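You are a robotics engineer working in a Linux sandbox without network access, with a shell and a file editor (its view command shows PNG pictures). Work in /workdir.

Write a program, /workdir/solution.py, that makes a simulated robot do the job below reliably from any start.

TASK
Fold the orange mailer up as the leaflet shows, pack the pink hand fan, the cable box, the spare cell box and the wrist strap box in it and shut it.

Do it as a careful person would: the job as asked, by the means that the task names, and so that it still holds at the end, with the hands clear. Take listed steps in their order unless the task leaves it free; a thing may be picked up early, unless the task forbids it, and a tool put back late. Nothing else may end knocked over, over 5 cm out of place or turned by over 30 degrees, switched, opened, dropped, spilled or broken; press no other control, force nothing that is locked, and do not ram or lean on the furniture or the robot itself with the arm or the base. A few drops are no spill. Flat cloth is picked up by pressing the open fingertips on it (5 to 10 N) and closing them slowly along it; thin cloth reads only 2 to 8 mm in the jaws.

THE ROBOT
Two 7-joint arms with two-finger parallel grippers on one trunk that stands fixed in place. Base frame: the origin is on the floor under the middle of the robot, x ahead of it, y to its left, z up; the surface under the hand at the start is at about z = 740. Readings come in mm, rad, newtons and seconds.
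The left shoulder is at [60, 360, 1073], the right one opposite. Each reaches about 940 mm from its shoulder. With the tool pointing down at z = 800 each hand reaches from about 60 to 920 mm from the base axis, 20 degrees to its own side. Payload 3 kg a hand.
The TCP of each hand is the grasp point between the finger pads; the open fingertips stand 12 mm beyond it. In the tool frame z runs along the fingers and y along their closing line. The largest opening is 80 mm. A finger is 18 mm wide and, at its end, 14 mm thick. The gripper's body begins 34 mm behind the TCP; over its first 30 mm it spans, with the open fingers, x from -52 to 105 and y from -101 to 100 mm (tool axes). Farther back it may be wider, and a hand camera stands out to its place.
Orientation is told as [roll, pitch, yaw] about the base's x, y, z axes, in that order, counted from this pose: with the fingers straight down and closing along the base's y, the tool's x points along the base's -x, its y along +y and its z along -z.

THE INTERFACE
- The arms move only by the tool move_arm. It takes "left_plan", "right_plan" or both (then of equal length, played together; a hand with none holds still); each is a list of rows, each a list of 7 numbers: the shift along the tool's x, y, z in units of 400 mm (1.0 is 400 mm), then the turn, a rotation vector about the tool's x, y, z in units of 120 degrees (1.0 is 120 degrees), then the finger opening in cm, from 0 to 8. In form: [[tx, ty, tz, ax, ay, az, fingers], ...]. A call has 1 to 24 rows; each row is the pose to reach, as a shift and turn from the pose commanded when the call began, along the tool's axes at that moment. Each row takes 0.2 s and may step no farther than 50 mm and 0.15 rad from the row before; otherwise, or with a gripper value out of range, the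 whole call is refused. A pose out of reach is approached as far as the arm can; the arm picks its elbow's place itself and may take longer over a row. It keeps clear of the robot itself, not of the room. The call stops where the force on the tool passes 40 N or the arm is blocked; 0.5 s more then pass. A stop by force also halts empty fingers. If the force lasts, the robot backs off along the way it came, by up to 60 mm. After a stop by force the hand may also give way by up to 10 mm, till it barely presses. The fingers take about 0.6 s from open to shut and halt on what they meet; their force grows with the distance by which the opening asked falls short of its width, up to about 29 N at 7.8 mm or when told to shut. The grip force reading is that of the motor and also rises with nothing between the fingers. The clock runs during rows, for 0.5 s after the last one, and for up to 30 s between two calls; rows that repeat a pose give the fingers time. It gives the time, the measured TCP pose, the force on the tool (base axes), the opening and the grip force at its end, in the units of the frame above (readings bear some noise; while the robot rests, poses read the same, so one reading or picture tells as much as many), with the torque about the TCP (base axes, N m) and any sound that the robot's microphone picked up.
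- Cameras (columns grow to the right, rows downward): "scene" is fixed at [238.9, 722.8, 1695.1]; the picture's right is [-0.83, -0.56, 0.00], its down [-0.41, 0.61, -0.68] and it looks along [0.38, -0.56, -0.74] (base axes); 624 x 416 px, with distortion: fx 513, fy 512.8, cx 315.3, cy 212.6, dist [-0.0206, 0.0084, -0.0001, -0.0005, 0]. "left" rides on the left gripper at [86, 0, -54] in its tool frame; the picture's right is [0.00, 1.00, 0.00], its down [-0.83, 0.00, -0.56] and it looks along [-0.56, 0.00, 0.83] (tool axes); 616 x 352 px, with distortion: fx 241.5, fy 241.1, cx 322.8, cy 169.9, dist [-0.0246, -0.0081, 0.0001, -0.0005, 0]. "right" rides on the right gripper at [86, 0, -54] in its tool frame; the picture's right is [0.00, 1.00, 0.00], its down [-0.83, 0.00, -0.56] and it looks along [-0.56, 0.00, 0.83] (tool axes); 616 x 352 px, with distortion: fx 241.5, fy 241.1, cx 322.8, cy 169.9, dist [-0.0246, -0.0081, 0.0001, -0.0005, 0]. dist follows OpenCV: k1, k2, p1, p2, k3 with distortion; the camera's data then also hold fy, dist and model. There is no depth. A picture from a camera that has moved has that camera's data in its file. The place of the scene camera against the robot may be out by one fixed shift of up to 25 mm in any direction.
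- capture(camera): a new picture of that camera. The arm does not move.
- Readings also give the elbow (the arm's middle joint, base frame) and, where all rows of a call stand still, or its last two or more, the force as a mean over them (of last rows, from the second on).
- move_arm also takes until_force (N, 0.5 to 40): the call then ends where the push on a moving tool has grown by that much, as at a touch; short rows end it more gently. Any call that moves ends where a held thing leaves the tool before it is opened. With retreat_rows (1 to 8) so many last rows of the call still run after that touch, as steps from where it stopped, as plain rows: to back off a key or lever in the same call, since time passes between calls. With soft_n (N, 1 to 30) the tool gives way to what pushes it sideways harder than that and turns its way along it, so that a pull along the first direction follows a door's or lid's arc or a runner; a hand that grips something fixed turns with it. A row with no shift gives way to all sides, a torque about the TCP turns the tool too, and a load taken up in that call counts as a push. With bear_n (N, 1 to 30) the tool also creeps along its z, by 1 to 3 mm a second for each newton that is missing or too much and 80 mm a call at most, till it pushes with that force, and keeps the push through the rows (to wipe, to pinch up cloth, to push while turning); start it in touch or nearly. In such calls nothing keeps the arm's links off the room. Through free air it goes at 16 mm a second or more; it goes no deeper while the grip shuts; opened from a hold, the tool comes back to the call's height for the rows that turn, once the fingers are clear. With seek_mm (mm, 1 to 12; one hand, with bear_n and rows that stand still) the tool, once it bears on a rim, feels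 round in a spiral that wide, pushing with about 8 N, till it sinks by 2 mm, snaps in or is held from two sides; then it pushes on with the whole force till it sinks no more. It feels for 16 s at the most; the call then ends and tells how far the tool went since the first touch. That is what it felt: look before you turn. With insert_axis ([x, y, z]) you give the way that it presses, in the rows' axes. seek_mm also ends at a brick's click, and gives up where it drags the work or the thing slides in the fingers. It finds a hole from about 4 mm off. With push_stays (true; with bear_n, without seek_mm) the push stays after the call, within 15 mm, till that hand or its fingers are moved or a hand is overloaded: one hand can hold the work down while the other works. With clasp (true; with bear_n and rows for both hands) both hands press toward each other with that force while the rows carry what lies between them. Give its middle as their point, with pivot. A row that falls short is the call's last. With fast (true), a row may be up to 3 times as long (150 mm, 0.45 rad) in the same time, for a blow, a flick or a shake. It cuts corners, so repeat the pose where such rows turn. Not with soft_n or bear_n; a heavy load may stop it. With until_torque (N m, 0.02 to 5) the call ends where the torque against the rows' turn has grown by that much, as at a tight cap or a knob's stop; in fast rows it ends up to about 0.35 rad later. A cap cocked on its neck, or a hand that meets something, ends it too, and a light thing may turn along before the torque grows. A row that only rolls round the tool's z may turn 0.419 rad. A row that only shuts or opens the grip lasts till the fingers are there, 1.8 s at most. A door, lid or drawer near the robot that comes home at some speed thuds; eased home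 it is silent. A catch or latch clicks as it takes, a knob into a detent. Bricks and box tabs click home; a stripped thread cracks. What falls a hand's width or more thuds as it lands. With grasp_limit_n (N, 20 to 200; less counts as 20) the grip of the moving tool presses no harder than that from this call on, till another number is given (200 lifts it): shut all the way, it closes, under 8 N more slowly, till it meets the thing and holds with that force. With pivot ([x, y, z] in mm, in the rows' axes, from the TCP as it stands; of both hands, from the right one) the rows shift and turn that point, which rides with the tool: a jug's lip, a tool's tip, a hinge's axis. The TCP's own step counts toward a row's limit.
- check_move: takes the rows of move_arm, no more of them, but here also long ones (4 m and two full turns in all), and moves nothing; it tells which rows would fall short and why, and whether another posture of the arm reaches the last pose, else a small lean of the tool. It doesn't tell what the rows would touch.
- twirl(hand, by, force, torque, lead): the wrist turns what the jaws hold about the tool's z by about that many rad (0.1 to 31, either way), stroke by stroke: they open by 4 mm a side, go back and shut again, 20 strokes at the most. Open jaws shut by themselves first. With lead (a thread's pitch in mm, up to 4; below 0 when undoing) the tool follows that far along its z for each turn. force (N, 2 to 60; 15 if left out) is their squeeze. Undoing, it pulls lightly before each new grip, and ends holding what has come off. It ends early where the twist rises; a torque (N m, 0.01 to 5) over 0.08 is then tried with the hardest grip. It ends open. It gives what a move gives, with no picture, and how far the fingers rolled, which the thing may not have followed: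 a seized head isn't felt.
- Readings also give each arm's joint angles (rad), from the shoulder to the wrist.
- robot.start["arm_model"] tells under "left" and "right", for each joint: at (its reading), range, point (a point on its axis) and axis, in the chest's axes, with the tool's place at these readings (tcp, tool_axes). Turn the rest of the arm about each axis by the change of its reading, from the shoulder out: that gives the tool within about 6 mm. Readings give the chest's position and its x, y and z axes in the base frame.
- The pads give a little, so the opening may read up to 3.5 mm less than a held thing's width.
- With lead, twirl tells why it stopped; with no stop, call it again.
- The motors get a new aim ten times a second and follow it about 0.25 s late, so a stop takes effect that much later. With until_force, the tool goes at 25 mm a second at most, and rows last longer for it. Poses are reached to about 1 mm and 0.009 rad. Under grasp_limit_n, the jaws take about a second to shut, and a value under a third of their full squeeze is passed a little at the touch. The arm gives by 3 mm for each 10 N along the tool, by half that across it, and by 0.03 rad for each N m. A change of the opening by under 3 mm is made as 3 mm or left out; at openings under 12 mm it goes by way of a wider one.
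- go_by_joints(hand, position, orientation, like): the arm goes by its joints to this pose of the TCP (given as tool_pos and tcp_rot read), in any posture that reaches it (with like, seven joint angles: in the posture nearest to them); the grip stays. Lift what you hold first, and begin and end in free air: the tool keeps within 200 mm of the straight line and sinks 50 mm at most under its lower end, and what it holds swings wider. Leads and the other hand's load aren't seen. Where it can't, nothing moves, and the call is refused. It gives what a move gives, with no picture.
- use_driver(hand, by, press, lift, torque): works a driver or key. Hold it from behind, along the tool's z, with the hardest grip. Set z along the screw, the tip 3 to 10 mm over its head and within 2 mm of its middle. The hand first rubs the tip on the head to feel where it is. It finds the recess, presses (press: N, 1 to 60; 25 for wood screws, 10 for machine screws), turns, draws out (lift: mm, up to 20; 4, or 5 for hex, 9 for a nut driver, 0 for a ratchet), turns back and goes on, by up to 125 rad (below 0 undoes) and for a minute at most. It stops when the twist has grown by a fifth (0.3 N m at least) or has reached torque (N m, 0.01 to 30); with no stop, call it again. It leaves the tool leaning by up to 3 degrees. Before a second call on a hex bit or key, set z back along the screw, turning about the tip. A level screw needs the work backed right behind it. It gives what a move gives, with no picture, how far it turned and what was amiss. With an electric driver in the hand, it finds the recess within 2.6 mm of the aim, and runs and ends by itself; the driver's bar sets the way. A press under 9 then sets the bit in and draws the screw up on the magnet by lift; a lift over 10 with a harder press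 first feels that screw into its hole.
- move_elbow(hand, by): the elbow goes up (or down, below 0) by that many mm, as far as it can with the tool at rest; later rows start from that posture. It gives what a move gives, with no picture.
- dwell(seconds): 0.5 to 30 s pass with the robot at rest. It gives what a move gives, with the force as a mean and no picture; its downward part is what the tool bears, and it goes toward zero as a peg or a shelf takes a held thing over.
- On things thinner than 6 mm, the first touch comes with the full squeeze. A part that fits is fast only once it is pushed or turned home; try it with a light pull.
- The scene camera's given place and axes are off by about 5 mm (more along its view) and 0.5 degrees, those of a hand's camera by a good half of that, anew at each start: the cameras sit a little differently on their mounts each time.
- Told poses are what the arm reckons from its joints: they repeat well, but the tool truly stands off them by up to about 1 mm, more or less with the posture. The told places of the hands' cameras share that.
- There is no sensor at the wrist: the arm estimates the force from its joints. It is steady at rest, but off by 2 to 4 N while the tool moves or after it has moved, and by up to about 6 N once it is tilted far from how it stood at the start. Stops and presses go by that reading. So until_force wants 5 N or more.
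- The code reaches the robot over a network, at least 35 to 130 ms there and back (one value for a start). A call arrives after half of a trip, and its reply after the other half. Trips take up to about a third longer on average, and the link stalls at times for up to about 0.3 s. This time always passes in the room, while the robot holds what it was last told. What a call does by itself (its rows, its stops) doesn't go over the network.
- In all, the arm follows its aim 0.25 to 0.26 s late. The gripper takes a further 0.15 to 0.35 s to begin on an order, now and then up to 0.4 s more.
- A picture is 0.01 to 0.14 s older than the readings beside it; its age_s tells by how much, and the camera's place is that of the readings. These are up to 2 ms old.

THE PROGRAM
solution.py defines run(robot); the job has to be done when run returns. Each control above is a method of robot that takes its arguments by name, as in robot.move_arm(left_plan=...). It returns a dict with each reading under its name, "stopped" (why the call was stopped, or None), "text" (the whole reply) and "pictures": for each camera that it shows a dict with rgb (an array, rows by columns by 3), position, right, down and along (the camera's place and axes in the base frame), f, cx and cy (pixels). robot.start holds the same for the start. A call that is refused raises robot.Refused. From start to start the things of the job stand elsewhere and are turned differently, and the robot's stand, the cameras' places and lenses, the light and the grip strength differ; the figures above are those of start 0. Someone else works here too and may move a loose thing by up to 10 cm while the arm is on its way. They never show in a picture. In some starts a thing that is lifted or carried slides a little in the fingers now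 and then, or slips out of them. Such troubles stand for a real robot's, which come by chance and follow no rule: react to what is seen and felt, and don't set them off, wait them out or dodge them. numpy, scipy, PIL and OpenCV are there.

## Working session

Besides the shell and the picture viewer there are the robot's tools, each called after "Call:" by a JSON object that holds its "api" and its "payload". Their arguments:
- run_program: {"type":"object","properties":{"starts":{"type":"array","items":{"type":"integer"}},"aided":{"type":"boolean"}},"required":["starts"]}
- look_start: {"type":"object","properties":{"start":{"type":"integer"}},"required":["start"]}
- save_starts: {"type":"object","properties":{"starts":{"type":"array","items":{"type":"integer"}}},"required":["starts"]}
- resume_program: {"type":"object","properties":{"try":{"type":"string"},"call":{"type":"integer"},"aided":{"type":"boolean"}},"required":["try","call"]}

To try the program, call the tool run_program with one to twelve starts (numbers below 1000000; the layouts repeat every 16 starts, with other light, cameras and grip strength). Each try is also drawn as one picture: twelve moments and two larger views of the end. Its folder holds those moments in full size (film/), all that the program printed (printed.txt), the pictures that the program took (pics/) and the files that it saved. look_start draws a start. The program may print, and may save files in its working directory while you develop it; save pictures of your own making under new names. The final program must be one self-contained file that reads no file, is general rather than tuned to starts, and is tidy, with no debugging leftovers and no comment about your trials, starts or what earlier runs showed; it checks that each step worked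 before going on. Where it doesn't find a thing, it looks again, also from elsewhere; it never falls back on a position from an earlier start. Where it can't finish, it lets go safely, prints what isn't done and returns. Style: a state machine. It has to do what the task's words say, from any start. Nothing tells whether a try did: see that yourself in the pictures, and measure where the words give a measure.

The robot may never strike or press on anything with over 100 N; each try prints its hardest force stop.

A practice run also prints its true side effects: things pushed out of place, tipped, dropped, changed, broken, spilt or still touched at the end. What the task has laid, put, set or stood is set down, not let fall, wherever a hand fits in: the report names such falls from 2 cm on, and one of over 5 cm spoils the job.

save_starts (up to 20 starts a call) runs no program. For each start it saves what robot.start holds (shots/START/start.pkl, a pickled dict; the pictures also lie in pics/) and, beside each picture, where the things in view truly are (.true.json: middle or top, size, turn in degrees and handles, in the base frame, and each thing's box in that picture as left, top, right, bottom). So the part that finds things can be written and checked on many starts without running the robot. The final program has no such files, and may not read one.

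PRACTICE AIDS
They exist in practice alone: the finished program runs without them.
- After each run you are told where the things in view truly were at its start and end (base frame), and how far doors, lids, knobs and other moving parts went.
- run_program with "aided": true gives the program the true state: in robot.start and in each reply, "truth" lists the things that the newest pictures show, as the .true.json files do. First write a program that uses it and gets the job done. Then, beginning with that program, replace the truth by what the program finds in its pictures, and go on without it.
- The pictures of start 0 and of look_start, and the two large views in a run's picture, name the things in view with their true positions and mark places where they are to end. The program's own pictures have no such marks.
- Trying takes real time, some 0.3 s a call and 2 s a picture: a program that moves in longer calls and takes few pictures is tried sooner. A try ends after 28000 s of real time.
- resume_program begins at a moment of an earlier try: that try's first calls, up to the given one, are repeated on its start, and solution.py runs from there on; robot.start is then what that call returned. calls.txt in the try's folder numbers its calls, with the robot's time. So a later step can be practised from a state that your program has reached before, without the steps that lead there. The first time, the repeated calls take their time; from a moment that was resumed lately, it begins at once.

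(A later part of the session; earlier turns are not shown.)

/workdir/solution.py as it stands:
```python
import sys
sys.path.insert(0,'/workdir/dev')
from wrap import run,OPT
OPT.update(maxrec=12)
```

Call:
{"api": "run_program", "payload": {"starts": [16012,201,8008], "aided": true}}

```text
start 16012: the program ran to its end; ended at 997 s after 553 calls; force stops 1, the hardest at 40 N; side effects: none; picture: runs/089_start16012/film.png
truly, at the start (base frame, mm): orange mailer middle [598.0, 13.0, 741.0], turned -32.0 degrees; pink hand fan middle [634.0, 424.0, 765.0], turned 5.0 degrees; orange mailer inside top [600.0, 17.0, 743.0], turned -32.0 degrees; cable box middle [476.0, -212.0, 750.0], turned 137.0 degrees; spare cell box middle [567.0, -235.0, 752.0], turned 168.0 degrees; wrist strap box middle [692.0, -299.0, 749.0], turned -134.0 degrees; orange mailer right front ear middle [663.0, -150.0, 741.0], turned to -0.0 degrees (shut 90.0, open 0.0); orange mailer left back ear middle [533.0, 177.0, 741.0], turned to 0.0 degrees (shut 90.0, open 0.0); orange mailer left outer wall middle [469.0, 93.0, 741.0], turned to -0.0 degrees (shut 90.0, open 0.0); orange mailer left wall top middle [434.0, 114.0, 741.0], turned to 0.0 degrees (shut 90.0, open 0.0); orange mailer left inner wall middle [400.0, 135.0, 741.0], turned to 0.0 degrees (shut 90.0, open 0.0); orange mailer left lid wing middle [598.0, 263.0, 741.0], turned to 0.0 degrees (shut 90.0, open 0.0); orange mailer back wall middle [654.0, 104.0, 741.0], turned to -0.0 degrees (shut 90.0, open 0.0); orange mailer right wall top middle [761.0, -88.0, 741.0], turned to 0.0 degrees (shut 90.0, open 0.0); orange mailer front wall middle [542.0, -77.0, 741.0], turned to 0.0 degrees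 (shut 90.0, open 0.0); orange mailer right outer wall middle [726.0, -66.0, 741.0], turned to 0.0 degrees (shut 90.0, open 0.0)
truly, at the end (base frame, mm): orange mailer right wall top middle [499.0, -109.0, 817.0], turned to 85.5 degrees (shut 90.0, open 0.0); orange mailer left wall top middle [496.0, 111.0, 817.0], turned to 89.1 degrees (shut 90.0, open 0.0); orange mailer right outer wall middle [499.0, -112.0, 779.0], turned to 89.7 degrees (shut 90.0, open 0.0); orange mailer left outer wall middle [496.0, 115.0, 779.0], turned to 89.6 degrees (shut 90.0, open 0.0); orange mailer left lid wing middle [497.0, 103.0, 786.0], turned to 89.2 degrees (shut 90.0, open 0.0); orange mailer right inner wall middle [499.0, -105.0, 780.0], turned to 93.9 degrees (shut 90.0, open 0.0); orange mailer lid middle [498.0, 1.0, 814.0], turned to 91.0 degrees (shut 90.0, open 0.0); orange mailer front wall middle [428.0, 0.0, 779.0], turned to 89.3 degrees (shut 90.0, open 0.0)
truly, parts that move: orange mailer right front ear turns from 90 (shut) to 0 (open) degrees: -0 at the start, -22.9 to 147.6 on the way, 89.6 at the end; orange mailer left back ear turns from 90 (shut) to 0 (open) degrees: 0 at the start, -22.3 to 140.6 on the way, 89.6 at the end; orange mailer left outer wall turns from 90 (shut) to 0 (open) degrees: -0 at the start, -0.2 to 90.3 on the way, 89.6 at the end; orange mailer left wall top turns from 90 (shut) to 0 (open) degrees: 0 at the start, -0.1 to 98.1 on the way, 89.1 at the end; orange mailer left inner wall turns from 90 (shut) to 0 (open) degrees: 0 at the start, 0 to 107.7 on the way, 90.3 at the end; orange mailer left lid wing turns from 90 (shut) to 0 (open) degrees: 0 at the start, 0 to 143.1 on the way, 89.2 at the end; orange mailer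 back wall turns from 90 (shut) to 0 (open) degrees: -0 at the start, -0 to 145.7 on the way, 90.9 at the end; orange mailer right wall top turns from 90 (shut) to 0 (open) degrees: 0 at the start, 0 to 85.9 on the way, 85.5 at the end

start 201: the program ran to its end; ended at 1117 s after 586 calls; force stops 4, the hardest at 40 N; side effects: none; picture: runs/089_start201/film.png
truly, at the start (base frame, mm): orange mailer middle [528.0, -112.0, 741.0], turned 47.0 degrees; pink hand fan middle [613.0, 361.0, 765.0], turned 32.0 degrees; orange mailer inside top [526.0, -110.0, 743.0], turned 47.0 degrees; cable box middle [598.0, -365.0, 750.0], turned 81.0 degrees; spare cell box middle [684.0, -410.0, 752.0], turned 109.0 degrees; wrist strap box middle [705.0, -336.0, 749.0], turned -9.0 degrees; orange mailer left front ear middle [509.0, -288.0, 741.0], turned to -0.0 degrees (shut 90.0, open 0.0); orange mailer left wall top middle [398.0, -253.0, 741.0], turned to 0.0 degrees (shut 90.0, open 0.0); orange mailer right back ear middle [548.0, 63.0, 741.0], turned to 0.0 degrees (shut 90.0, open 0.0); orange mailer left outer wall middle [426.0, -223.0, 741.0], turned to 0.0 degrees (shut 90.0, open 0.0); orange mailer left inner wall middle [370.0, -282.0, 741.0], turned to 0.0 degrees (shut 90.0, open 0.0); orange mailer front wall middle [606.0, -185.0, 741.0], turned to 0.0 degrees (shut 90.0, open 0.0); orange mailer right lid wing middle [462.0, 128.0, 741.0], turned to 0.0 degrees (shut 90.0, open 0.0); orange mailer right wall top middle [659.0, 28.0, 741.0], turned to 0.0 degrees (shut 90.0, open 0.0); orange mailer right outer wall middle [631.0, -2.0, 741.0], turned to -0.0 degrees (shut 90.0, open 0.0); orange mailer right inner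 wall middle [687.0, 58.0, 741.0], turned to 0.0 degrees (shut 90.0, open 0.0)
truly, at the end (base frame, mm): orange mailer right wall top middle [481.0, -158.0, 817.0], turned to 89.8 degrees (shut 90.0, open 0.0); orange mailer left wall top middle [486.0, 62.0, 816.0], turned to 94.0 degrees (shut 90.0, open 0.0); orange mailer right outer wall middle [481.0, -162.0, 779.0], turned to 89.6 degrees (shut 90.0, open 0.0); orange mailer left outer wall middle [486.0, 65.0, 779.0], turned to 89.7 degrees (shut 90.0, open 0.0); orange mailer left lid wing middle [486.0, 54.0, 786.0], turned to 88.5 degrees (shut 90.0, open 0.0); orange mailer right inner wall middle [481.0, -155.0, 780.0], turned to 89.6 degrees (shut 90.0, open 0.0); orange mailer left inner wall middle [486.0, 59.0, 779.0], turned to 86.2 degrees (shut 90.0, open 0.0); orange mailer lid middle [484.0, -48.0, 814.0], turned to 91.0 degrees (shut 90.0, open 0.0); orange mailer front wall middle [414.0, -47.0, 779.0], turned to 89.3 degrees (shut 90.0, open 0.0); mailer leaflet middle [881.0, 347.0, 873.0], turned -99.0 degrees
truly, parts that move: orange mailer left front ear turns from 90 (shut) to 0 (open) degrees: -0 at the start, -20.8 to 145.9 on the way, 89.6 at the end; orange mailer left wall top turns from 90 (shut) to 0 (open) degrees: 0 at the start, 0 to 98.9 on the way, 94 at the end; orange mailer right back ear turns from 90 (shut) to 0 (open) degrees: 0 at the start, -21.6 to 141.8 on the way, 89.6 at the end; orange mailer left outer wall turns from 90 (shut) to 0 (open) degrees: 0 at the start, 0 to 90.3 on the way, 89.7 at the end; orange mailer left inner wall turns from 90 (shut) to 0 (open) degrees: 0 at the start, 0 to 105.8 on the way, 86.2 at the end; orange mailer front wall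 turns from 90 (shut) to 0 (open) degrees: 0 at the start, 0 to 144.1 on the way, 89.3 at the end; orange mailer right lid wing turns from 90 (shut) to 0 (open) degrees: 0 at the start, 0 to 144.8 on the way, 89.2 at the end; orange mailer right wall top turns from 90 (shut) to 0 (open) degrees: 0 at the start, 0 to 90.3 on the way, 89.8 at the end
FAIL raise_flap(front) stopped in row 3 (left hand): the force on the tool passed its limit a
FAIL raise_flap(front) stopped in row 5 (left hand): the force on the tool passed its limit a
FAIL raise_flap(front) stopped in row 7 (left hand): the force on the tool passed its limit a

start 8008: the program ran to its end; ended at 1267 s after 744 calls; force stops 0; side effects: none; picture: runs/089_start8008/film.png
truly, at the start (base frame, mm): orange mailer middle [449.0, -10.0, 741.0], turned -107.0 degrees; pink hand fan middle [357.0, 358.0, 765.0], turned 38.0 degrees; orange mailer inside top [453.0, -12.0, 743.0], turned -107.0 degrees; cable box middle [349.0, -369.0, 750.0], turned -157.0 degrees; spare cell box middle [522.0, -360.0, 752.0], turned 44.0 degrees; wrist strap box middle [585.0, -467.0, 749.0], turned 107.0 degrees; orange mailer left outer wall middle [492.0, 134.0, 741.0], turned to 0.0 degrees (shut 90.0, open 0.0); orange mailer left back ear middle [590.0, 95.0, 741.0], turned to 0.0 degrees (shut 90.0, open 0.0); orange mailer back wall middle [551.0, -41.0, 741.0], turned to -0.0 degrees (shut 90.0, open 0.0); orange mailer left wall top middle [504.0, 173.0, 741.0], turned to 0.0 degrees (shut 90.0, open 0.0); orange mailer left front ear middle [389.0, 155.0, 741.0], turned to -0.0 degrees (shut 90.0, open 0.0); orange mailer front wall middle [347.0, 20.0, 741.0], turned to 0.0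 degrees (shut 90.0, open 0.0); orange mailer left inner wall middle [516.0, 212.0, 741.0], turned to 0.0 degrees (shut 90.0, open 0.0); orange mailer left lid wing middle [690.0, 53.0, 741.0], turned to 0.0 degrees (shut 90.0, open 0.0); orange mailer lid middle [651.0, -71.0, 741.0], turned to -0.0 degrees (shut 90.0, open 0.0); orange mailer right outer wall middle [405.0, -155.0, 741.0], turned to -0.0 degrees (shut 90.0, open 0.0)
truly, at the end (base frame, mm): orange mailer right wall top middle [481.0, -119.0, 817.0], turned to 89.4 degrees (shut 90.0, open 0.0); orange mailer left wall top middle [482.0, 102.0, 817.0], turned to 90.1 degrees (shut 90.0, open 0.0); orange mailer right outer wall middle [481.0, -122.0, 779.0], turned to 89.6 degrees (shut 90.0, open 0.0); orange mailer left outer wall middle [482.0, 105.0, 779.0], turned to 89.6 degrees (shut 90.0, open 0.0); orange mailer right inner wall middle [481.0, -115.0, 780.0], turned to 90.0 degrees (shut 90.0, open 0.0); orange mailer left lid wing middle [483.0, 94.0, 786.0], turned to 89.2 degrees (shut 90.0, open 0.0); mailer leaflet middle [784.0, 399.0, 873.0], turned -78.0 degrees; orange mailer lid middle [482.0, -9.0, 814.0], turned to 91.1 degrees (shut 90.0, open 0.0); orange mailer front wall middle [412.0, -8.0, 779.0], turned to 89.3 degrees (shut 90.0, open 0.0); blue cell middle [563.0, 626.0, 776.0], turned -93.0 degrees; orange bush middle [420.0, 626.0, 748.0], turned -91.0 degrees; thumb nut middle [353.0, 625.0, 750.0], turned -85.0 degrees
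truly, parts that move: orange mailer left outer wall turns from 90 (shut) to 0 (open) degrees: 0 at the start, 0 to 90.3 on the way, 89.6 at the end; orange mailer left back ear turns from 90 (shut) to 0 (open) degrees: 0 at the start, -23.3 to 141 on the way, 89.6 at the end; orange mailer back wall turns from 90 (shut) to 0 (open) degrees: -0 at the start, -0 to 146 on the way, 90.9 at the end; orange mailer left wall top turns from 90 (shut) to 0 (open) degrees: 0 at the start, 0 to 99.6 on the way, 90.1 at the end; orange mailer left front ear turns from 90 (shut) to 0 (open) degrees: -0 at the start, -19.7 to 145.9 on the way, 89.6 at the end; orange mailer front wall turns from 90 (shut) to 0 (open) degrees: 0 at the start, 0 to 143.7 on the way, 89.3 at the end; orange mailer left inner wall turns from 90 (shut) to 0 (open) degrees: 0 at the start, 0 to 106.4 on the way, 89.4 at the end; orange mailer left lid wing turns from 90 (shut) to 0 (open) degrees: 0 at the start, 0 to 143.5 on the way, 89.2 at the end
FAIL pack(spare cell box) stopped in row 5 (right hand): the held thing left the tool; the comma
FAIL pack(spare cell box) stopped in row 22 (right hand): the held thing left the tool; the comm
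FAIL pack(wrist strap box) stopped in row 19 (right hand): the held thing left the tool; the comm
```

```bash
cd /workdir && cp dev/old/solution_087.py solution.py && dev/s 089
```

```text
== runs/089_start16012
 | 0 survey | 15 flap(front) | 37 mv(front) | 49 flap(tuck) | 69 park(cell) | 87 park(cable) | 106 mv(front) | 119 raise_back(1) | 147 ears(1) | 180 ears(-1) | 213 lock(1) | 269 lock(-1) | 354 pack(fan) | 383 stow_fan(fan) | 398 pack(cell) | 426 pack(cable) | 454 pack(strap) | 482 wing(1) | 499 wing(-1) | 516 shut(1) Rw=112/89 Lw=113/89 | end 553
== runs/089_start201
 | 0 survey | 15 flap(front) | FAIL flap(front): stopped in row 3 (left hand): the force on the tool passed its limit at 40 N  | 25 recover | 37 flap(front) | FAIL flap(front): stopped in row 5 (left hand): the force on the tool passed its limit at 40 N  | 48 recover | 59 flap(front) | FAIL flap(front): stopped in row 7 (left hand): the force on the tool passed its limit at 40 N  | 73 recover | 85 flap(front) | 107 mv(front) | 121 flap(tuck) ERR2.2,-2.3,0.3 | 140 mv(front) | 154 raise_back(1) | 182 ears(1) | 214 ears(-1) | 246 lock(1) | 299 lock(-1) | 384 pack(fan) | 413 stow_fan(fan) | 429 pack(cell) | 457 pack(cable) | 486 pack(strap) | 515 wing(1) | 533 wing(-1) Lw=89/84 | 551 shut(1) Rw=60/89 Lw=46/88 | end 586
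== runs/089_start8008
 | 0 survey | 15 flap(front) | 36 mv(front) | 48 flap(tuck) | 66 mv(front) | 79 park(cell) | 97 raise_back(1) | 125 ears(1) | 157 ears(-1) | 189 lock(1) | 254 lock(-1) | 312 park(fan) | 334 pack(fan) | 363 stow_fan(fan) | 379 pack(cell) | FAIL pack(cell): stopped in row 5 (right hand): the held thing left the tool; the commanded pos | 390 recover | 404 search_goods(1) | 429 park(cell) | 450 pack(cell) | FAIL pack(cell): stopped in row 22 (right hand): the held thing left the tool; the commanded po | 460 recover | 473 search_goods(1) | 498 park(cell) | 519 pack(cell) | 548 park(cable) | 569 pack(cable) | 598 pack(strap) | FAIL pack(strap): stopped in row 19 (right hand): the held thing left the tool; the commanded p | 608 recover | 621 search_goods(3) A0.92 | 646 pack(strap) A0.92 | 674 wing(1) | 691 wing(-1) | 708 shut(1) lid=87/91 Rw=56/89 Lw=54/89 | end 744
```

```bash
cd /workdir && for s in 16012 201 8008; do echo "=== $s"; awk '/^## .*(turn_ears|lock_side)/{print; n=0; on=1; next} on{n++; if(n>=7 && n<=9) print substr($0,1,150); if(n>9) on=0}' runs/089_start$s/log.txt; done
```

```text
=== 16012
## 147 turn_ears(1) t=259
155  l[-87.4,-70.0,44.0]F[0,3,23]g3 M[498,0,741]-90t0  lsw24
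156  r[173.8,66.5,46.6]F[1,1,-1]g80 
157  r[64.0,23.8,56.3]F[1,0,-1]g18 Rbe=137
## 180 turn_ears(-1) t=333
188  r[84.2,-69.5,44.6]F[-2,2,23]g3  rsw20
189  l[-176.4,65.3,47.2]F[-1,0,-1]g80 
190  l[-67.6,23.4,56.6]F[0,1,1]g18 B=84 Lbe=135
## 213 lock_side(1) t=406
221  l[-87.0,-70.8,44.9]F[1,0,22]g3 M[498,1,741]-90t0  lsw19
222  r[286.4,-1.0,51.8]F[-1,1,-1]g50 
223  r[287.0,-0.0,18.1]F[0,-2,-1]g50 
## 269 lock_side(-1) t=501
277  r[85.6,-70.2,44.0]F[0,2,22]g3  rsw19
278  l[-288.8,0.1,52.1]F[1,1,1]g50 M[498,0,741]-90t0 
279  l[-288.5,1.0,18.6]F[2,1,2]g50 
=== 201
## 182 turn_ears(1) t=322
190  l[-85.5,-70.8,45.8]F[2,3,23]g3  lsw19
191  r[173.5,67.2,48.0]F[2,0,-1]g80 
192  r[64.9,23.8,56.1]F[3,-1,0]g18 Rbe=137
## 214 turn_ears(-1) t=399
222  r[85.5,-69.5,43.7]F[-1,2,21]g3 M[481,-46,741]-91t0  rsw17
223  l[-176.4,65.8,46.7]F[0,2,-1]g80  lsw14
224  l[-66.7,23.6,55.7]F[-1,-1,0]g18 B=84 Lbe=136
## 246 lock_side(1) t=473
254  l[-85.4,-70.2,45.0]F[0,4,22]g3 M[482,-46,741]-91t0  lsw20
255  r[287.1,-0.5,52.3]F[1,1,0]g50 
256  r[287.8,0.5,17.6]F[1,0,-1]g50 
## 299 lock_side(-1) t=567
307  r[86.9,-69.1,44.0]F[1,2,24]g3 Rin=89 Rtop=90 rsw17
308  l[-288.0,-2.5,50.8]F[0,0,0]g50 
309  l[-287.0,-2.1,17.3]F[1,0,-1]g50 
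=== 8008
## 125 turn_ears(1) t=235
133  l[-87.3,-69.7,46.2]F[0,2,31]g3  lsw22
134  r[173.3,66.4,47.0]F[1,-2,0]g79 
135  r[64.2,23.2,55.7]F[-1,-3,2]g18 Rbe=137
## 157 turn_ears(-1) t=306
165  r[84.2,-69.1,46.2]F[-1,0,30]g3  rsw18
166  l[-176.1,66.7,46.9]F[-2,-1,1]g80  lsw12
167  l[-67.1,23.6,55.5]F[-2,-1,1]g18 B=84 Lbe=135
## 189 lock_side(1) t=379
197  l[-87.2,-68.7,46.0]F[3,-1,28]g3  lsw19
198  r[285.7,0.1,52.2]F[-2,0,2]g50 
199  r[286.2,0.2,18.1]F[0,-3,2]g50 
## 254 lock_side(-1) t=494
262  r[84.3,-69.8,46.6]F[2,0,31]g3  rsw18
263  l[-288.2,2.7,52.1]F[0,0,2]g50 
264  l[-288.4,2.8,18.6]F[0,-2,1]g50 
```

```bash
cd /workdir && awk '/^## .*pack\(spare/{on=1} /^## .*pack\(wrist/{on=0} on{print substr($0,1,170)}' runs/089_start8008/log.txt | tail -75
```

```text
505  r[147.4,-42.4,50.7]F[-2,-2,3]g80 
506  r[147.6,-42.0,18.4]F[-3,-2,3]g80 
507  r[147.1,-42.6,18.3]F[-2,-3,2]g70 
508  r[307.3,166.1,30.1]F[-2,-2,1]g70 
509  r[307.5,165.9,19.7]F[-4,-2,2]g70 
510  r[307.5,165.9,19.7]F[-4,-2,2]g76 
511  r[317.8,165.9,41.4]F[-2,0,0]g76 
512  r[317.0,165.8,134.8]F[-2,-1,1]g76 
513  l[-304.7,-90.2,271.6]F[0,0,2]g80 r[301.2,-90.2,270.9]F[-2,-1,0]g80 
516  l[-305.0,19.6,272.3]F[0,-2,0]g80 r[300.8,20.5,271.9]F[-2,-1,2]g80 
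517  l[-304.8,20.0,271.3]F[1,-2,1]g80 r[301.4,20.5,271.7]F[-1,-2,1]g80 
  seen 482,-7,-90 agree 0.94 err 0.4,1.3,0.0 
## 519 pack(spare cell box) t=871
520  r[302.0,166.3,200.6]F[-3,-3,1]g52 
521  r[302.4,166.4,109.8]F[0,-2,2]g52 
522  r[302.3,166.2,109.8]F[0,-2,2]g52 
524  r[302.5,167.1,55.9]F[0,-2,0]g52 
526  r[303.1,166.7,51.7]F[-1,-2,3]g52 
527  r[303.0,166.5,19.8]F[-1,-1,2]g52 
528  r[302.9,166.5,19.4]F[-1,-2,2]g24 
529  r[180.9,-39.0,124.8]F[2,-2,1]g24 
530  r[-62.8,-20.7,121.5]F[-1,-1,2]g24 
532  r[-62.9,-20.3,51.8]F[-2,-1,3]g24  rsw12
533  r[-63.0,-20.7,27.4]F[-3,-2,2]g24  rsw14
534  r[-63.0,-20.8,27.4]F[-2,-1,3]g30  rsw14
535  r[-54.3,-21.0,49.1]F[-2,-1,0]g30  rsw13
536  r[-54.2,-20.5,135.0]F[-1,-2,1]g30 
537  r[-1.4,-49.6,150.1]F[-2,-1,1]g80 
538  r[13.2,-49.5,152.1]F[-1,0,0]g80 
540  r[268.0,-48.8,212.2]F[0,-4,-1]g80 
541  l[-304.8,-89.6,271.8]F[0,-1,0]g80 r[301.3,-89.5,272.2]F[-1,-3,0]g80 
544  l[-304.5,19.4,272.2]F[0,-2,1]g80 r[301.3,21.5,271.5]F[-1,-2,2]g80 
545  r[302.0,20.8,271.6]F[-2,1,1]g80 
546  l[-305.1,20.1,271.2]F[0,-2,1]g80 r[301.9,20.8,271.6]F[-2,1,2]g80 
  seen 482,-7,-90 agree 0.94 err 0.3,0.9,-0.0  hand[-7, 28] spar[-77, -21]
## 548 clear_away(cable box) t=913
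549  r[360.5,-129.6,200.0]F[0,-1,0]g64 
550  r[360.1,-128.9,109.6]F[-1,-3,2]g64  rJ4=2.93
551  r[360.0,-129.1,109.1]F[0,-3,0]g64  rJ4=2.93
553  r[359.5,-129.1,55.0]F[1,-2,-1]g64 
555  r[360.3,-130.2,51.2]F[0,-2,2]g64 
556  r[359.8,-129.7,19.2]F[1,-2,2]g64 
557  r[359.9,-129.8,19.2]F[1,-2,2]g35 
558  r[359.6,-98.1,30.9]F[-1,-2,1]g35 
559  r[359.4,-97.8,20.4]F[1,-3,0]g35 
560  r[359.4,-97.8,20.4]F[1,-3,1]g42 
561  r[357.7,-93.4,43.9]F[0,-2,-1]g42 
562  r[357.3,-93.4,134.6]F[1,-2,-1]g42 
563  l[-304.5,-90.1,271.3]F[0,0,1]g80 r[302.0,-89.5,271.2]F[1,-3,-1]g80 
566  l[-304.2,20.4,272.0]F[1,-2,0]g80 r[302.6,20.3,271.7]F[-1,-3,1]g80 
567  l[-303.9,19.9,271.3]F[1,0,0]g80 r[302.4,20.0,271.0]F[-2,-3,2]g80 
  seen 483,-7,-90 agree 0.94 err 0.5,1.2,-0.0 
## 569 pack(cable box) t=936
570  r[361.3,-100.7,199.5]F[-1,0,0]g64  rJ4=2.94
571  r[360.6,-99.9,108.7]F[-1,-1,2]g64  rJ4=2.97
572  r[360.5,-100.1,108.9]F[-1,-2,2]g64  rJ4=2.97
574  r[359.8,-99.7,55.1]F[0,-2,2]g64  rJ4=2.93
576  r[360.6,-100.3,51.1]F[-2,-2,2]g64  rJ4=2.92
577  r[360.3,-99.5,19.7]F[0,-2,2]g64 
578  r[360.4,-99.5,19.6]F[0,-2,2]g35 
579  r[61.0,-29.1,122.9]F[1,-2,2]g35 
580  r[-11.6,-23.6,121.8]F[0,-2,0]g35  rsw14
582  r[-11.7,-23.7,51.5]F[0,-2,2]g35  rsw15
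583  r[-11.6,-23.7,26.7]F[-2,-2,3]g35  rsw16
584  r[-11.6,-23.8,26.7]F[-2,-2,3]g42  rsw16
585  r[-6.9,-23.6,50.1]F[-2,0,-1]g42  rsw16
586  r[-6.5,-23.4,135.0]F[1,-1,-2]g42  rsw14
587  r[-1.0,-49.2,149.4]F[-3,-1,1]g80 
588  r[14.2,-49.4,151.4]F[-2,-2,2]g80  rsw19
590  r[269.7,-49.3,212.6]F[-2,-1,0]g80  rJ3=2.02 rsw34
591  l[-304.2,-90.6,271.4]F[-1,-1,0]g80 r[302.4,-89.1,271.5]F[-2,-2,2]g80  rJ3=2.12 rsw54
594  l[-303.6,19.4,272.1]F[1,-1,1]g80 r[302.1,21.2,271.3]F[-1,0,0]g80  rJ3=1.87 rsw47
595  r[301.9,20.8,270.9]F[-2,0,1]g80 
596  l[-304.4,20.2,271.1]F[1,-2,2]g80 r[301.8,20.8,270.9]F[-2,0,2]g80 
  seen 482,-7,-90 agree 0.93 err 0.5,1.4,-0.0  hand[-6, 28] spar[-84, -21] cabl[-23, -26]
```

```bash
cd /workdir && python - <<'P'
L=[l.split() for l in open('runs/088_start8008/calls.txt')]
t0=0;o=[]
for n,t,_,k in L:
    d=float(t)-t0;t0=float(t)
    if 375<=int(n)<=470: o.append(f"{n}{k[0]}{d:.1f}")
print(' '.join(o))
P
ls runs/088_start8008/pics | grep png | tail -60 | tr '\n' ' '
```

```text
375m1.6 376c0.1 377m0.9 378m1.8 379m1.2 380m5.0 381m4.3 382m1.8 383m1.8 384m1.1 385m0.7 386m1.8 387m1.0 388m1.8 389m2.1 390m3.0 391g2.1 392m1.4 393c0.0 394c0.1 395m1.9 396g0.8 397m1.8 398c0.0 399c0.1 400m4.9 401m1.9 402m1.0 403c0.1 404m2.1 405m3.2 406c0.0 407c0.1 408m3.2 409c0.0 410c0.1 411m3.2 412c0.0 413c0.1 414m3.2 415c0.1 416c0.0 417m1.2 418m1.0 419c0.1 420c0.0 421m2.7 422m1.1 423m1.2 424c0.1 425m1.6 426c0.1 427m0.9 428m1.8 429m1.2 430m2.4 431m1.4 432m1.2 433m1.3 434m1.6 435m2.6 436c0.1 437c0.0 438m2.0 439m1.7 440c0.1 441c0.0 442m2.6 443m1.2 444m1.1 445c0.1 446m1.7 447c0.1 448m0.8 449m1.9 450m1.2 451m4.9 452m1.2 453m1.8 454m2.0 455m2.0 456m1.5 457m1.6 458m1.3 459m3.2 460c0.0 461m2.2 462m1.4 463c0.1 464c0.0 465m1.2 466g4.4 467m0.9 468c0.1 469c0.1 470m9.0
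396_left.png 399_right.png 400_left.png 407_right.png 410_right.png 411_left.png 416_right.png 417_left.png 421_right.png 423_right.png 441_right.png 442_left.png 446_right.png 447_left.png 451_right.png 454_right.png 455_left.png 457_right.png 458_left.png 460_right.png 461_left.png 464_right.png 465_left.png 468_right.png 469_left.png 473_right.png 475_right.png 485_right.png 486_left.png 489_right.png 490_left.png 494_right.png 496_right.png 510_right.png 513_right.png 514_left.png 518_right.png 519_left.png 523_right.png 525_right.png 539_right.png 542_right.png 543_left.png 546_right.png 547_left.png 549_left.png 560_right.png 561_left.png 564_right.png 565_left.png 567_right.png 578_right.png 579_left.png 582_right.png 583_left.png 586_right.png 615_right.png 616_left.png 620_right.png 621_left.png 
```

```bash
cd /workdir && cat > solution.py <<'E'
import numpy as np
def run(robot):
    r=robot.start
    print('stopped:',r['stopped'])
    print([l[:200] for l in r['text'].split('\n') if not l.startswith(('left','chest'))])
    c=robot.capture(camera='right')
    for t in c.get('truth') or []:
        if 'now' not in t: print({k:t[k] for k in t if k in('name','centre','yaw','tilt')})
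E
```

```text
(no output)
```

Call:
{"api": "resume_program", "payload": {"try": "088_start8008", "call": 383, "aided": true}}

```text
start 8008: the program ran to its end; ended at 700 s after 1 calls; force stops 1, the hardest at 43 N; side effects: sample cell is still touched; picture: runs/090_start8008/film.png
truly, at the start (base frame, mm): orange mailer middle [449.0, -10.0, 741.0], turned -107.0 degrees; pink hand fan middle [357.0, 358.0, 765.0], turned 38.0 degrees; orange mailer inside top [453.0, -12.0, 743.0], turned -107.0 degrees; cable box middle [349.0, -369.0, 750.0], turned -157.0 degrees; spare cell box middle [522.0, -360.0, 752.0], turned 44.0 degrees; wrist strap box middle [585.0, -467.0, 749.0], turned 107.0 degrees; orange mailer left outer wall middle [492.0, 134.0, 741.0], turned to 0.0 degrees (shut 90.0, open 0.0); orange mailer left back ear middle [590.0, 95.0, 741.0], turned to 0.0 degrees (shut 90.0, open 0.0); orange mailer back wall middle [551.0, -41.0, 741.0], turned to -0.0 degrees (shut 90.0, open 0.0); orange mailer left wall top middle [504.0, 173.0, 741.0], turned to 0.0 degrees (shut 90.0, open 0.0); orange mailer left front ear middle [389.0, 155.0, 741.0], turned to -0.0 degrees (shut 90.0, open 0.0); orange mailer front wall middle [347.0, 20.0, 741.0], turned to 0.0 degrees (shut 90.0, open 0.0); orange mailer left inner wall middle [516.0, 212.0, 741.0], turned to 0.0 degrees (shut 90.0, open 0.0); orange mailer left lid wing middle [690.0, 53.0, 741.0], turned to 0.0 degrees (shut 90.0, open 0.0); orange mailer lid middle [651.0, -71.0, 741.0], turned to -0.0 degrees (shut 90.0, open 0.0); orange mailer right outer wall middle [405.0, -155.0, 741.0], turned to -0.0 degrees (shut 90.0, open 0.0)
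truly, at the end (base frame, mm): orange mailer middle [479.0, -12.0, 741.0], turned -92.0 degrees; pink hand fan middle [514.0, -6.0, 768.0], turned -100.0 degrees; orange mailer inside top [483.0, -12.0, 743.0], turned -92.0 degrees; cable box middle [349.0, -369.0, 750.0], turned -157.0 degrees; spare cell box middle [474.0, 28.0, 784.0], turned -9.0 degrees; wrist strap box middle [585.0, -467.0, 749.0], turned 107.0 degrees; orange mailer front wall middle [410.0, -9.0, 779.0], turned to 89.9 degrees (shut 90.0, open 0.0); orange mailer left inner wall middle [483.0, 95.0, 779.0], turned to 88.6 degrees (shut 90.0, open 0.0); orange mailer left wall top middle [483.0, 98.0, 816.0], turned to 90.8 degrees (shut 90.0, open 0.0); orange mailer left outer wall middle [483.0, 102.0, 779.0], turned to 89.6 degrees (shut 90.0, open 0.0); orange mailer left front ear middle [445.0, 100.0, 778.0], turned to 89.6 degrees (shut 90.0, open 0.0); orange mailer back wall middle [548.0, -14.0, 779.0], turned to 90.7 degrees (shut 90.0, open 0.0); orange mailer left back ear middle [520.0, 97.0, 777.0], turned to 89.6 degrees (shut 90.0, open 0.0); orange mailer lid middle [545.0, -14.0, 884.0], turned to 1.4 degrees (shut 90.0, open 0.0); orange mailer right inner wall middle [476.0, -118.0, 781.0], turned to 98.9 degrees (shut 90.0, open 0.0); orange mailer right wall top middle [476.0, -122.0, 817.0], turned to 80.5 degrees (shut 90.0, open 0.0)
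truly, parts that move: orange mailer left outer wall turns from 90 (shut) to 0 (open) degrees: 0 at the start, 0 to 90.3 on the way, 89.6 at the end; orange mailer left back ear turns from 90 (shut) to 0 (open) degrees: 0 at the start, -22 to 141.5 on the way, 89.6 at the end; orange mailer back wall turns from 90 (shut) to 0 (open) degrees: -0 at the start, -0 to 145.5 on the way, 90.7 at the end; orange mailer left wall top turns from 90 (shut) to 0 (open) degrees: 0 at the start, 0 to 99.5 on the way, 90.8 at the end; orange mailer left front ear turns from 90 (shut) to 0 (open) degrees: -0 at the start, -23.4 to 146.1 on the way, 89.6 at the end; orange mailer front wall turns from 90 (shut) to 0 (open) degrees: 0 at the start, 0 to 145 on the way, 89.9 at the end; orange mailer left inner wall turns from 90 (shut) to 0 (open) degrees: 0 at the start, 0 to 109.9 on the way, 88.6 at the end; orange mailer left lid wing turns from 90 (shut) to 0 (open) degrees: 0 at the start, 0 to 0.2 on the way, 0.2 at the end
stopped: stopped in row 7 (right hand): the force on the tool passed its limit at 43 N (the readings are from after the stop); the commanded pose is now the measured one
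['clock: 700.3', 'right_tool_pos: [470.3, 24.1, 792.4]', 'right_tcp_rot: [0.316, -0.04, -0.007]', 'right_contact_force: [-0.3, 0.6, 1.2]', 'right_torque: [0.01, -0.17, 0.06]', 'right_grip_width: 23.9', 'right_grasp_force: 20.1', 'right_joint angles: [0.686, 0.511, 0.113, 2.243, 0.796, 0.195, 0.009]', 'right_elbow: [229.0, -209.9, 1309.0]', "right joints allow a turn about the tool's z of: [2.269, -5.061]", 'stops so far: 1, the hardest at 43 N', 'stopped in row 7 (right hand): the force on the tool passed its limit at 43 N (the readings are from after the stop); the commanded pose is now the measured one']
{'name': 'orange mailer', 'centre': [479.0, -12.0, 741.0], 'yaw': -92.0, 'tilt': 0}
{'name': 'pink hand fan', 'centre': [514.0, -6.0, 768.0], 'yaw': -99.0, 'tilt': 4}
{'name': 'orange mailer inside', 'yaw': -92.0}
{'name': 'cable box', 'centre': [349.0, -369.0, 750.0], 'yaw': -157.0, 'tilt': 0}
{'name': 'spare cell box', 'centre': [474.0, 27.0, 784.0], 'yaw': -9.0, 'tilt': 34}
{'name': 'wrist strap box', 'centre': [585.0, -467.0, 749.0], 'yaw': 107.0, 'tilt': 0}
```

```bash
cd /workdir && cp solution.py dev/probe_state.py && cp dev/old/solution_087.py solution.py && ls runs | tail -2
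```

```text
089_start8008
090_start8008
```

```bash
cd /workdir && cat > solution.py <<'E'
import numpy as np
def run(robot):
    r=robot.start
    print('stopped:',r['stopped'])
    print([l[:200] for l in r['text'].split('\n') if not l.startswith(('left','chest'))])
    c=robot.capture(camera='right'); robot.capture(camera='scene'); robot.capture(camera='left')
    for t in c.get('truth') or []:
        if 'now' not in t: print({k:t[k] for k in t if k in('name','centre','yaw','tilt')})
E
```

```text
(no output)
```

Call:
{"api": "resume_program", "payload": {"try": "088_start8008", "call": 382, "aided": true}}

```text
start 8008: the program ran to its end; ended at 699 s after 3 calls; force stops 0; side effects: sample cell is still touched; sample fan is still touched; picture: runs/091_start8008/film.png
truly, at the start (base frame, mm): orange mailer middle [449.0, -10.0, 741.0], turned -107.0 degrees; pink hand fan middle [357.0, 358.0, 765.0], turned 38.0 degrees; orange mailer inside top [453.0, -12.0, 743.0], turned -107.0 degrees; cable box middle [349.0, -369.0, 750.0], turned -157.0 degrees; spare cell box middle [522.0, -360.0, 752.0], turned 44.0 degrees; wrist strap box middle [585.0, -467.0, 749.0], turned 107.0 degrees; orange mailer left outer wall middle [492.0, 134.0, 741.0], turned to 0.0 degrees (shut 90.0, open 0.0); orange mailer left back ear middle [590.0, 95.0, 741.0], turned to 0.0 degrees (shut 90.0, open 0.0); orange mailer back wall middle [551.0, -41.0, 741.0], turned to -0.0 degrees (shut 90.0, open 0.0); orange mailer left wall top middle [504.0, 173.0, 741.0], turned to 0.0 degrees (shut 90.0, open 0.0); orange mailer left front ear middle [389.0, 155.0, 741.0], turned to -0.0 degrees (shut 90.0, open 0.0); orange mailer front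 wall middle [347.0, 20.0, 741.0], turned to 0.0 degrees (shut 90.0, open 0.0); orange mailer left inner wall middle [516.0, 212.0, 741.0], turned to 0.0 degrees (shut 90.0, open 0.0); orange mailer left lid wing middle [690.0, 53.0, 741.0], turned to 0.0 degrees (shut 90.0, open 0.0); orange mailer lid middle [651.0, -71.0, 741.0], turned to -0.0 degrees (shut 90.0, open 0.0); orange mailer right outer wall middle [405.0, -155.0, 741.0], turned to -0.0 degrees (shut 90.0, open 0.0)
truly, at the end (base frame, mm): orange mailer middle [479.0, -12.0, 741.0], turned -92.0 degrees; pink hand fan middle [510.0, -5.0, 768.0], turned -96.0 degrees; orange mailer inside top [483.0, -12.0, 743.0], turned -92.0 degrees; cable box middle [349.0, -369.0, 750.0], turned -157.0 degrees; spare cell box middle [472.0, 27.0, 790.0], turned -8.0 degrees; orange mailer front wall middle [410.0, -9.0, 779.0], turned to 89.9 degrees (shut 90.0, open 0.0); orange mailer left inner wall middle [483.0, 95.0, 779.0], turned to 88.6 degrees (shut 90.0, open 0.0); orange mailer left wall top middle [483.0, 98.0, 816.0], turned to 90.8 degrees (shut 90.0, open 0.0); orange mailer left outer wall middle [483.0, 102.0, 779.0], turned to 89.6 degrees (shut 90.0, open 0.0); orange mailer back wall middle [548.0, -14.0, 779.0], turned to 90.7 degrees (shut 90.0, open 0.0); orange mailer lid middle [545.0, -14.0, 884.0], turned to 1.4 degrees (shut 90.0, open 0.0); orange mailer right inner wall middle [476.0, -118.0, 781.0], turned to 98.9 degrees (shut 90.0, open 0.0); orange mailer left lid wing middle [549.0, 117.0, 885.0], turned to 0.2 degrees (shut 90.0, open 0.0); orange mailer right lid wing middle [540.0, -144.0, 885.0], turned to 0.0 degrees (shut 90.0, open 0.0); orange mailer tuck flap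 middle [538.0, -14.0, 985.0], turned to 5.3 degrees (shut 90.0, open 0.0); mailer leaflet middle [784.0, 399.0, 873.0], turned -78.0 degrees
truly, parts that move: orange mailer left outer wall turns from 90 (shut) to 0 (open) degrees: 0 at the start, 0 to 90.3 on the way, 89.6 at the end; orange mailer left back ear turns from 90 (shut) to 0 (open) degrees: 0 at the start, -22 to 141.5 on the way, 89.6 at the end; orange mailer back wall turns from 90 (shut) to 0 (open) degrees: -0 at the start, -0 to 145.5 on the way, 90.7 at the end; orange mailer left wall top turns from 90 (shut) to 0 (open) degrees: 0 at the start, 0 to 99.5 on the way, 90.8 at the end; orange mailer left front ear turns from 90 (shut) to 0 (open) degrees: -0 at the start, -23.4 to 146.1 on the way, 89.6 at the end; orange mailer front wall turns from 90 (shut) to 0 (open) degrees: 0 at the start, 0 to 145 on the way, 89.9 at the end; orange mailer left inner wall turns from 90 (shut) to 0 (open) degrees: 0 at the start, 0 to 109.9 on the way, 88.6 at the end; orange mailer left lid wing turns from 90 (shut) to 0 (open) degrees: 0 at the start, 0 to 0.2 on the way, 0.2 at the end
stopped: None
['clock: 698.5', 'right_tool_pos: [469.9, 24.5, 798.2]', 'right_tcp_rot: [0.368, -0.017, -0.007]', 'right_contact_force: [-0.9, 2.2, 14.2]', 'right_torque: [-0.34, -0.59, 0.07]', 'right_grip_width: 24.1', 'right_grasp_force: 20.9', 'right_joint angles: [0.599, 0.501, 0.194, 2.243, 0.873, 0.208, -0.082]', 'right_elbow: [235.0, -220.9, 1311.0]', "right joints allow a turn about the tool's z of: [2.269, -5.061]"]
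{'name': 'orange mailer', 'centre': [479.0, -12.0, 741.0], 'yaw': -92.0, 'tilt': 0}
{'name': 'pink hand fan', 'centre': [510.0, -5.0, 768.0], 'yaw': -96.0, 'tilt': 4}
{'name': 'orange mailer inside', 'yaw': -92.0}
{'name': 'cable box', 'centre': [349.0, -369.0, 750.0], 'yaw': -157.0, 'tilt': 0}
{'name': 'spare cell box', 'centre': [472.0, 27.0, 790.0], 'yaw': -8.0, 'tilt': 29}
{'name': 'wrist strap box', 'centre': [585.0, -467.0, 749.0], 'yaw': 107.0, 'tilt': 0}
```

```bash
cd /workdir && cp solution.py dev/probe_state.py && cp dev/old/solution_087.py solution.py && ls runs/091*/pics | tail; cat dev/model.py
```

```text
431_right.json
431_right.png
432_scene.json
432_scene.png
433_left.json
433_left.png
from collections import namedtuple
from motion import *
# ---------------------------------------------------------------- the things

CARD = 3.0


def slab(outline, low, high):
    """The corners of an upright convex prism."""
    return np.array([(x, y, z) for z in (low, high) for x, y in outline], float)


def rectangle(x0, x1, y0, y1):
    return [(x0, y0), (x1, y0), (x1, y1), (x0, y1)]


def die_cut():
    """The blank's panels as name: (parent, point on the crease, crease axis, corners).
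    X runs along the base's long side and Y toward the lid; side panels carry their side."""
    tuck = [(97.5, 278.7), (97.5, 327), (94.5, 337), (87, 344.5), (77, 347.3)]
    ear = [(110, 72), (175.3, 72), (175.3, 126), (150, 139.5), (110, 142)]
    wing = [(102.3, 146), (120, 150), (135.5, 160.5), (150, 176), (167.7, 204), (167.7, 248.5), (102.3, 272)]
    panels = {"base": (None, (0, 0), (1, 0), rectangle(-113.2, 113.2, -69, 69)),
              "front": ("base", (0, -69), (-1, 0), rectangle(-110, 110, -144.6, -69)),
              "back": ("base", (0, 69), (1, 0), rectangle(-110, 110, 69, 144)),
              "lid": ("back", (0, 144), (1, 0), rectangle(-102.3, 102.3, 144, 278.7)),
              "tuck": ("lid", (0, 278.7), (1, 0), tuck + [(-x, y) for x, y in tuck[::-1]])}
    for s in SIDES:
        for name, parent, crease, outline in (
                ("front ear", "front", 110, [(x, -y) for x, y in ear]),
                ("back ear", "back", 110, ear),
                ("wing", "lid", 102.3, wing),
                ("outer", "base", 113.2, rectangle(113.2, 188.4, -70.5, 70.5)),
                ("rim", ("outer", s), 188.4, rectangle(188.4, 195, -68, 68)),
                ("inner", ("rim", s), 195, [(195, -66.5), (268.7, -63.7), (268.7, 63.7), (195, 66.5)])):
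            panels[name, s] = (parent, (s * crease, 0), (0, -s), [(s * x, y) for x, y in outline])
    return {name: (parent, vec(*crease, CARD / 2), vec(*axis, 0), slab(outline, 0, CARD))
            for name, (parent, crease, axis, outline) in panels.items()}


PANELS = die_cut()
SIDE_WALL = ("outer", "rim", "inner", "back ear", "front ear")
PLACE = ("x", "y", "yaw")
Grip = namedtuple("Grip", "tips camera width squeeze packs")


class Thing(dict):
    """What is known of a thing: its place on the table and the figures of its shape."""

    def frame(self, side=1):
        return Frame(self["x"], self["y"], self["yaw"], side)

    def but(self, changes):
        return type(self)({**self, **dict(changes)})

    def moved(self, shift):
        return self.but({"x": self["x"] + shift[0], "y": self["y"] + shift[1]})

    def solids(self):
        frame = self.frame()
        return [frame.point(corners) + UP * self.get("z", 0) for corners in self.shape()]

    def bounds(self):
        """Boxes around the parts, in the thing's own frame."""
        return [(corners.min(0), corners.max(0)) for corners in self.shape()]

    def cloud(self):
        """Points spread over the tops of the parts."""
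        points = [(x, y, high[2] + self.get("z", 0)) for low, high in self.bounds()
                  for x in (low[0], *sweep(low[0], high[0], 15)) for y in (low[1], *sweep(low[1], high[1], 15))]
        return self.frame().point(points)


class Mailer(Thing):
    """Also holds the angle of every crease, under the name of the panel that it carries."""

    def shape(self):
        placed = {None: (np.eye(3), np.zeros(3))}
        for name, (parent, crease, axis, _) in PANELS.items():
            R, shift = placed[parent]
            folded = R @ turn(axis, self[name]) if self[name] else R
            placed[name] = folded, shift + (R - folded) @ crease
        return [panel[3] @ placed[name][0].T + placed[name][1] for name, panel in PANELS.items()]


class Carton(Thing):
    """A small box; its size is given as it lies: length, width, height."""

    period = 180

    def shape(self):
        length, width, height = self["size"]
        return [slab(rectangle(-length / 2, length / 2, -width / 2, width / 2), 0, height)]

    def postures(self):
        a, b, c = sorted(self["size"], reverse=True)
        return [self.but({"size": size}) for size in dict.fromkeys([(a, b, c), (a, c, b), (b, c, a)])]

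    def grips(self):
        """The jaws stop just under the width, since the cartons are soft."""
        length, width, height = self["size"]
        return [Grip(vec(0, 0, max(7.5, height - 36)), vec(*camera, 0), span, span - 3, span == width)
                for camera, span in (((1, 0), width), ((-1, 0), width), ((0, 1), length), ((0, -1), length))]


class Fan(Thing):
    """The fan lies on the rim of its head and the end of its handle, the head toward X."""

    period = 360

    def shape(self):
        ring = [(cosd(a), sind(a)) for a in range(0, 360, 20)]
        head = slab([(59 + 27.5 * c, 27.5 + 27.5 * s) for c, s in ring], -27.5, 27.5)
        handle = slab([(-86, 6), (-80, 0), (30, 8), (27, 47), (-82, 40), (-87, 34)], -10.7, 10.7)
        return [head[:, [0, 2, 1]], handle[:, [0, 2, 1]] + vec(0, self["offset"], 0)]

    def postures(self):
        return [self.but({"offset": offset}) for offset in (4.0, -4.0)]

    def grips(self):
        return [Grip(vec(-15, self["offset"], 31), vec(camera, 0, 0), 21.5, 0, camera < 0) for camera in SIDES]


GOODS = {"hand fan": Fan(colour="pink", offset=4.0),
         "spare cell box": Carton(colour="blue", size=(70, 24, 24)),
         "cable box": Carton(colour="white", size=(60, 36, 20)),
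         "wrist strap box": Carton(colour="green", size=(50, 34, 18))}
```

```bash
cd /workdir && python - <<'P'
from PIL import Image
d='runs/091_start8008/pics/'
a=Image.open(d+'431_right.png'); b=Image.open(d+'433_left.png'); c=Image.open(d+'432_scene.png').crop((160,60,468,236)).resize((616,352),Image.LANCZOS)
e=Image.open('runs/088_start8008/pics/423_right.png')
m=Image.new('RGB',(1232,704)); m.paste(a,(0,0)); m.paste(b,(616,0)); m.paste(c,(0,352)); m.paste(e,(616,352)); m.save('v/p.png')
P
```

```text
(no output)
```

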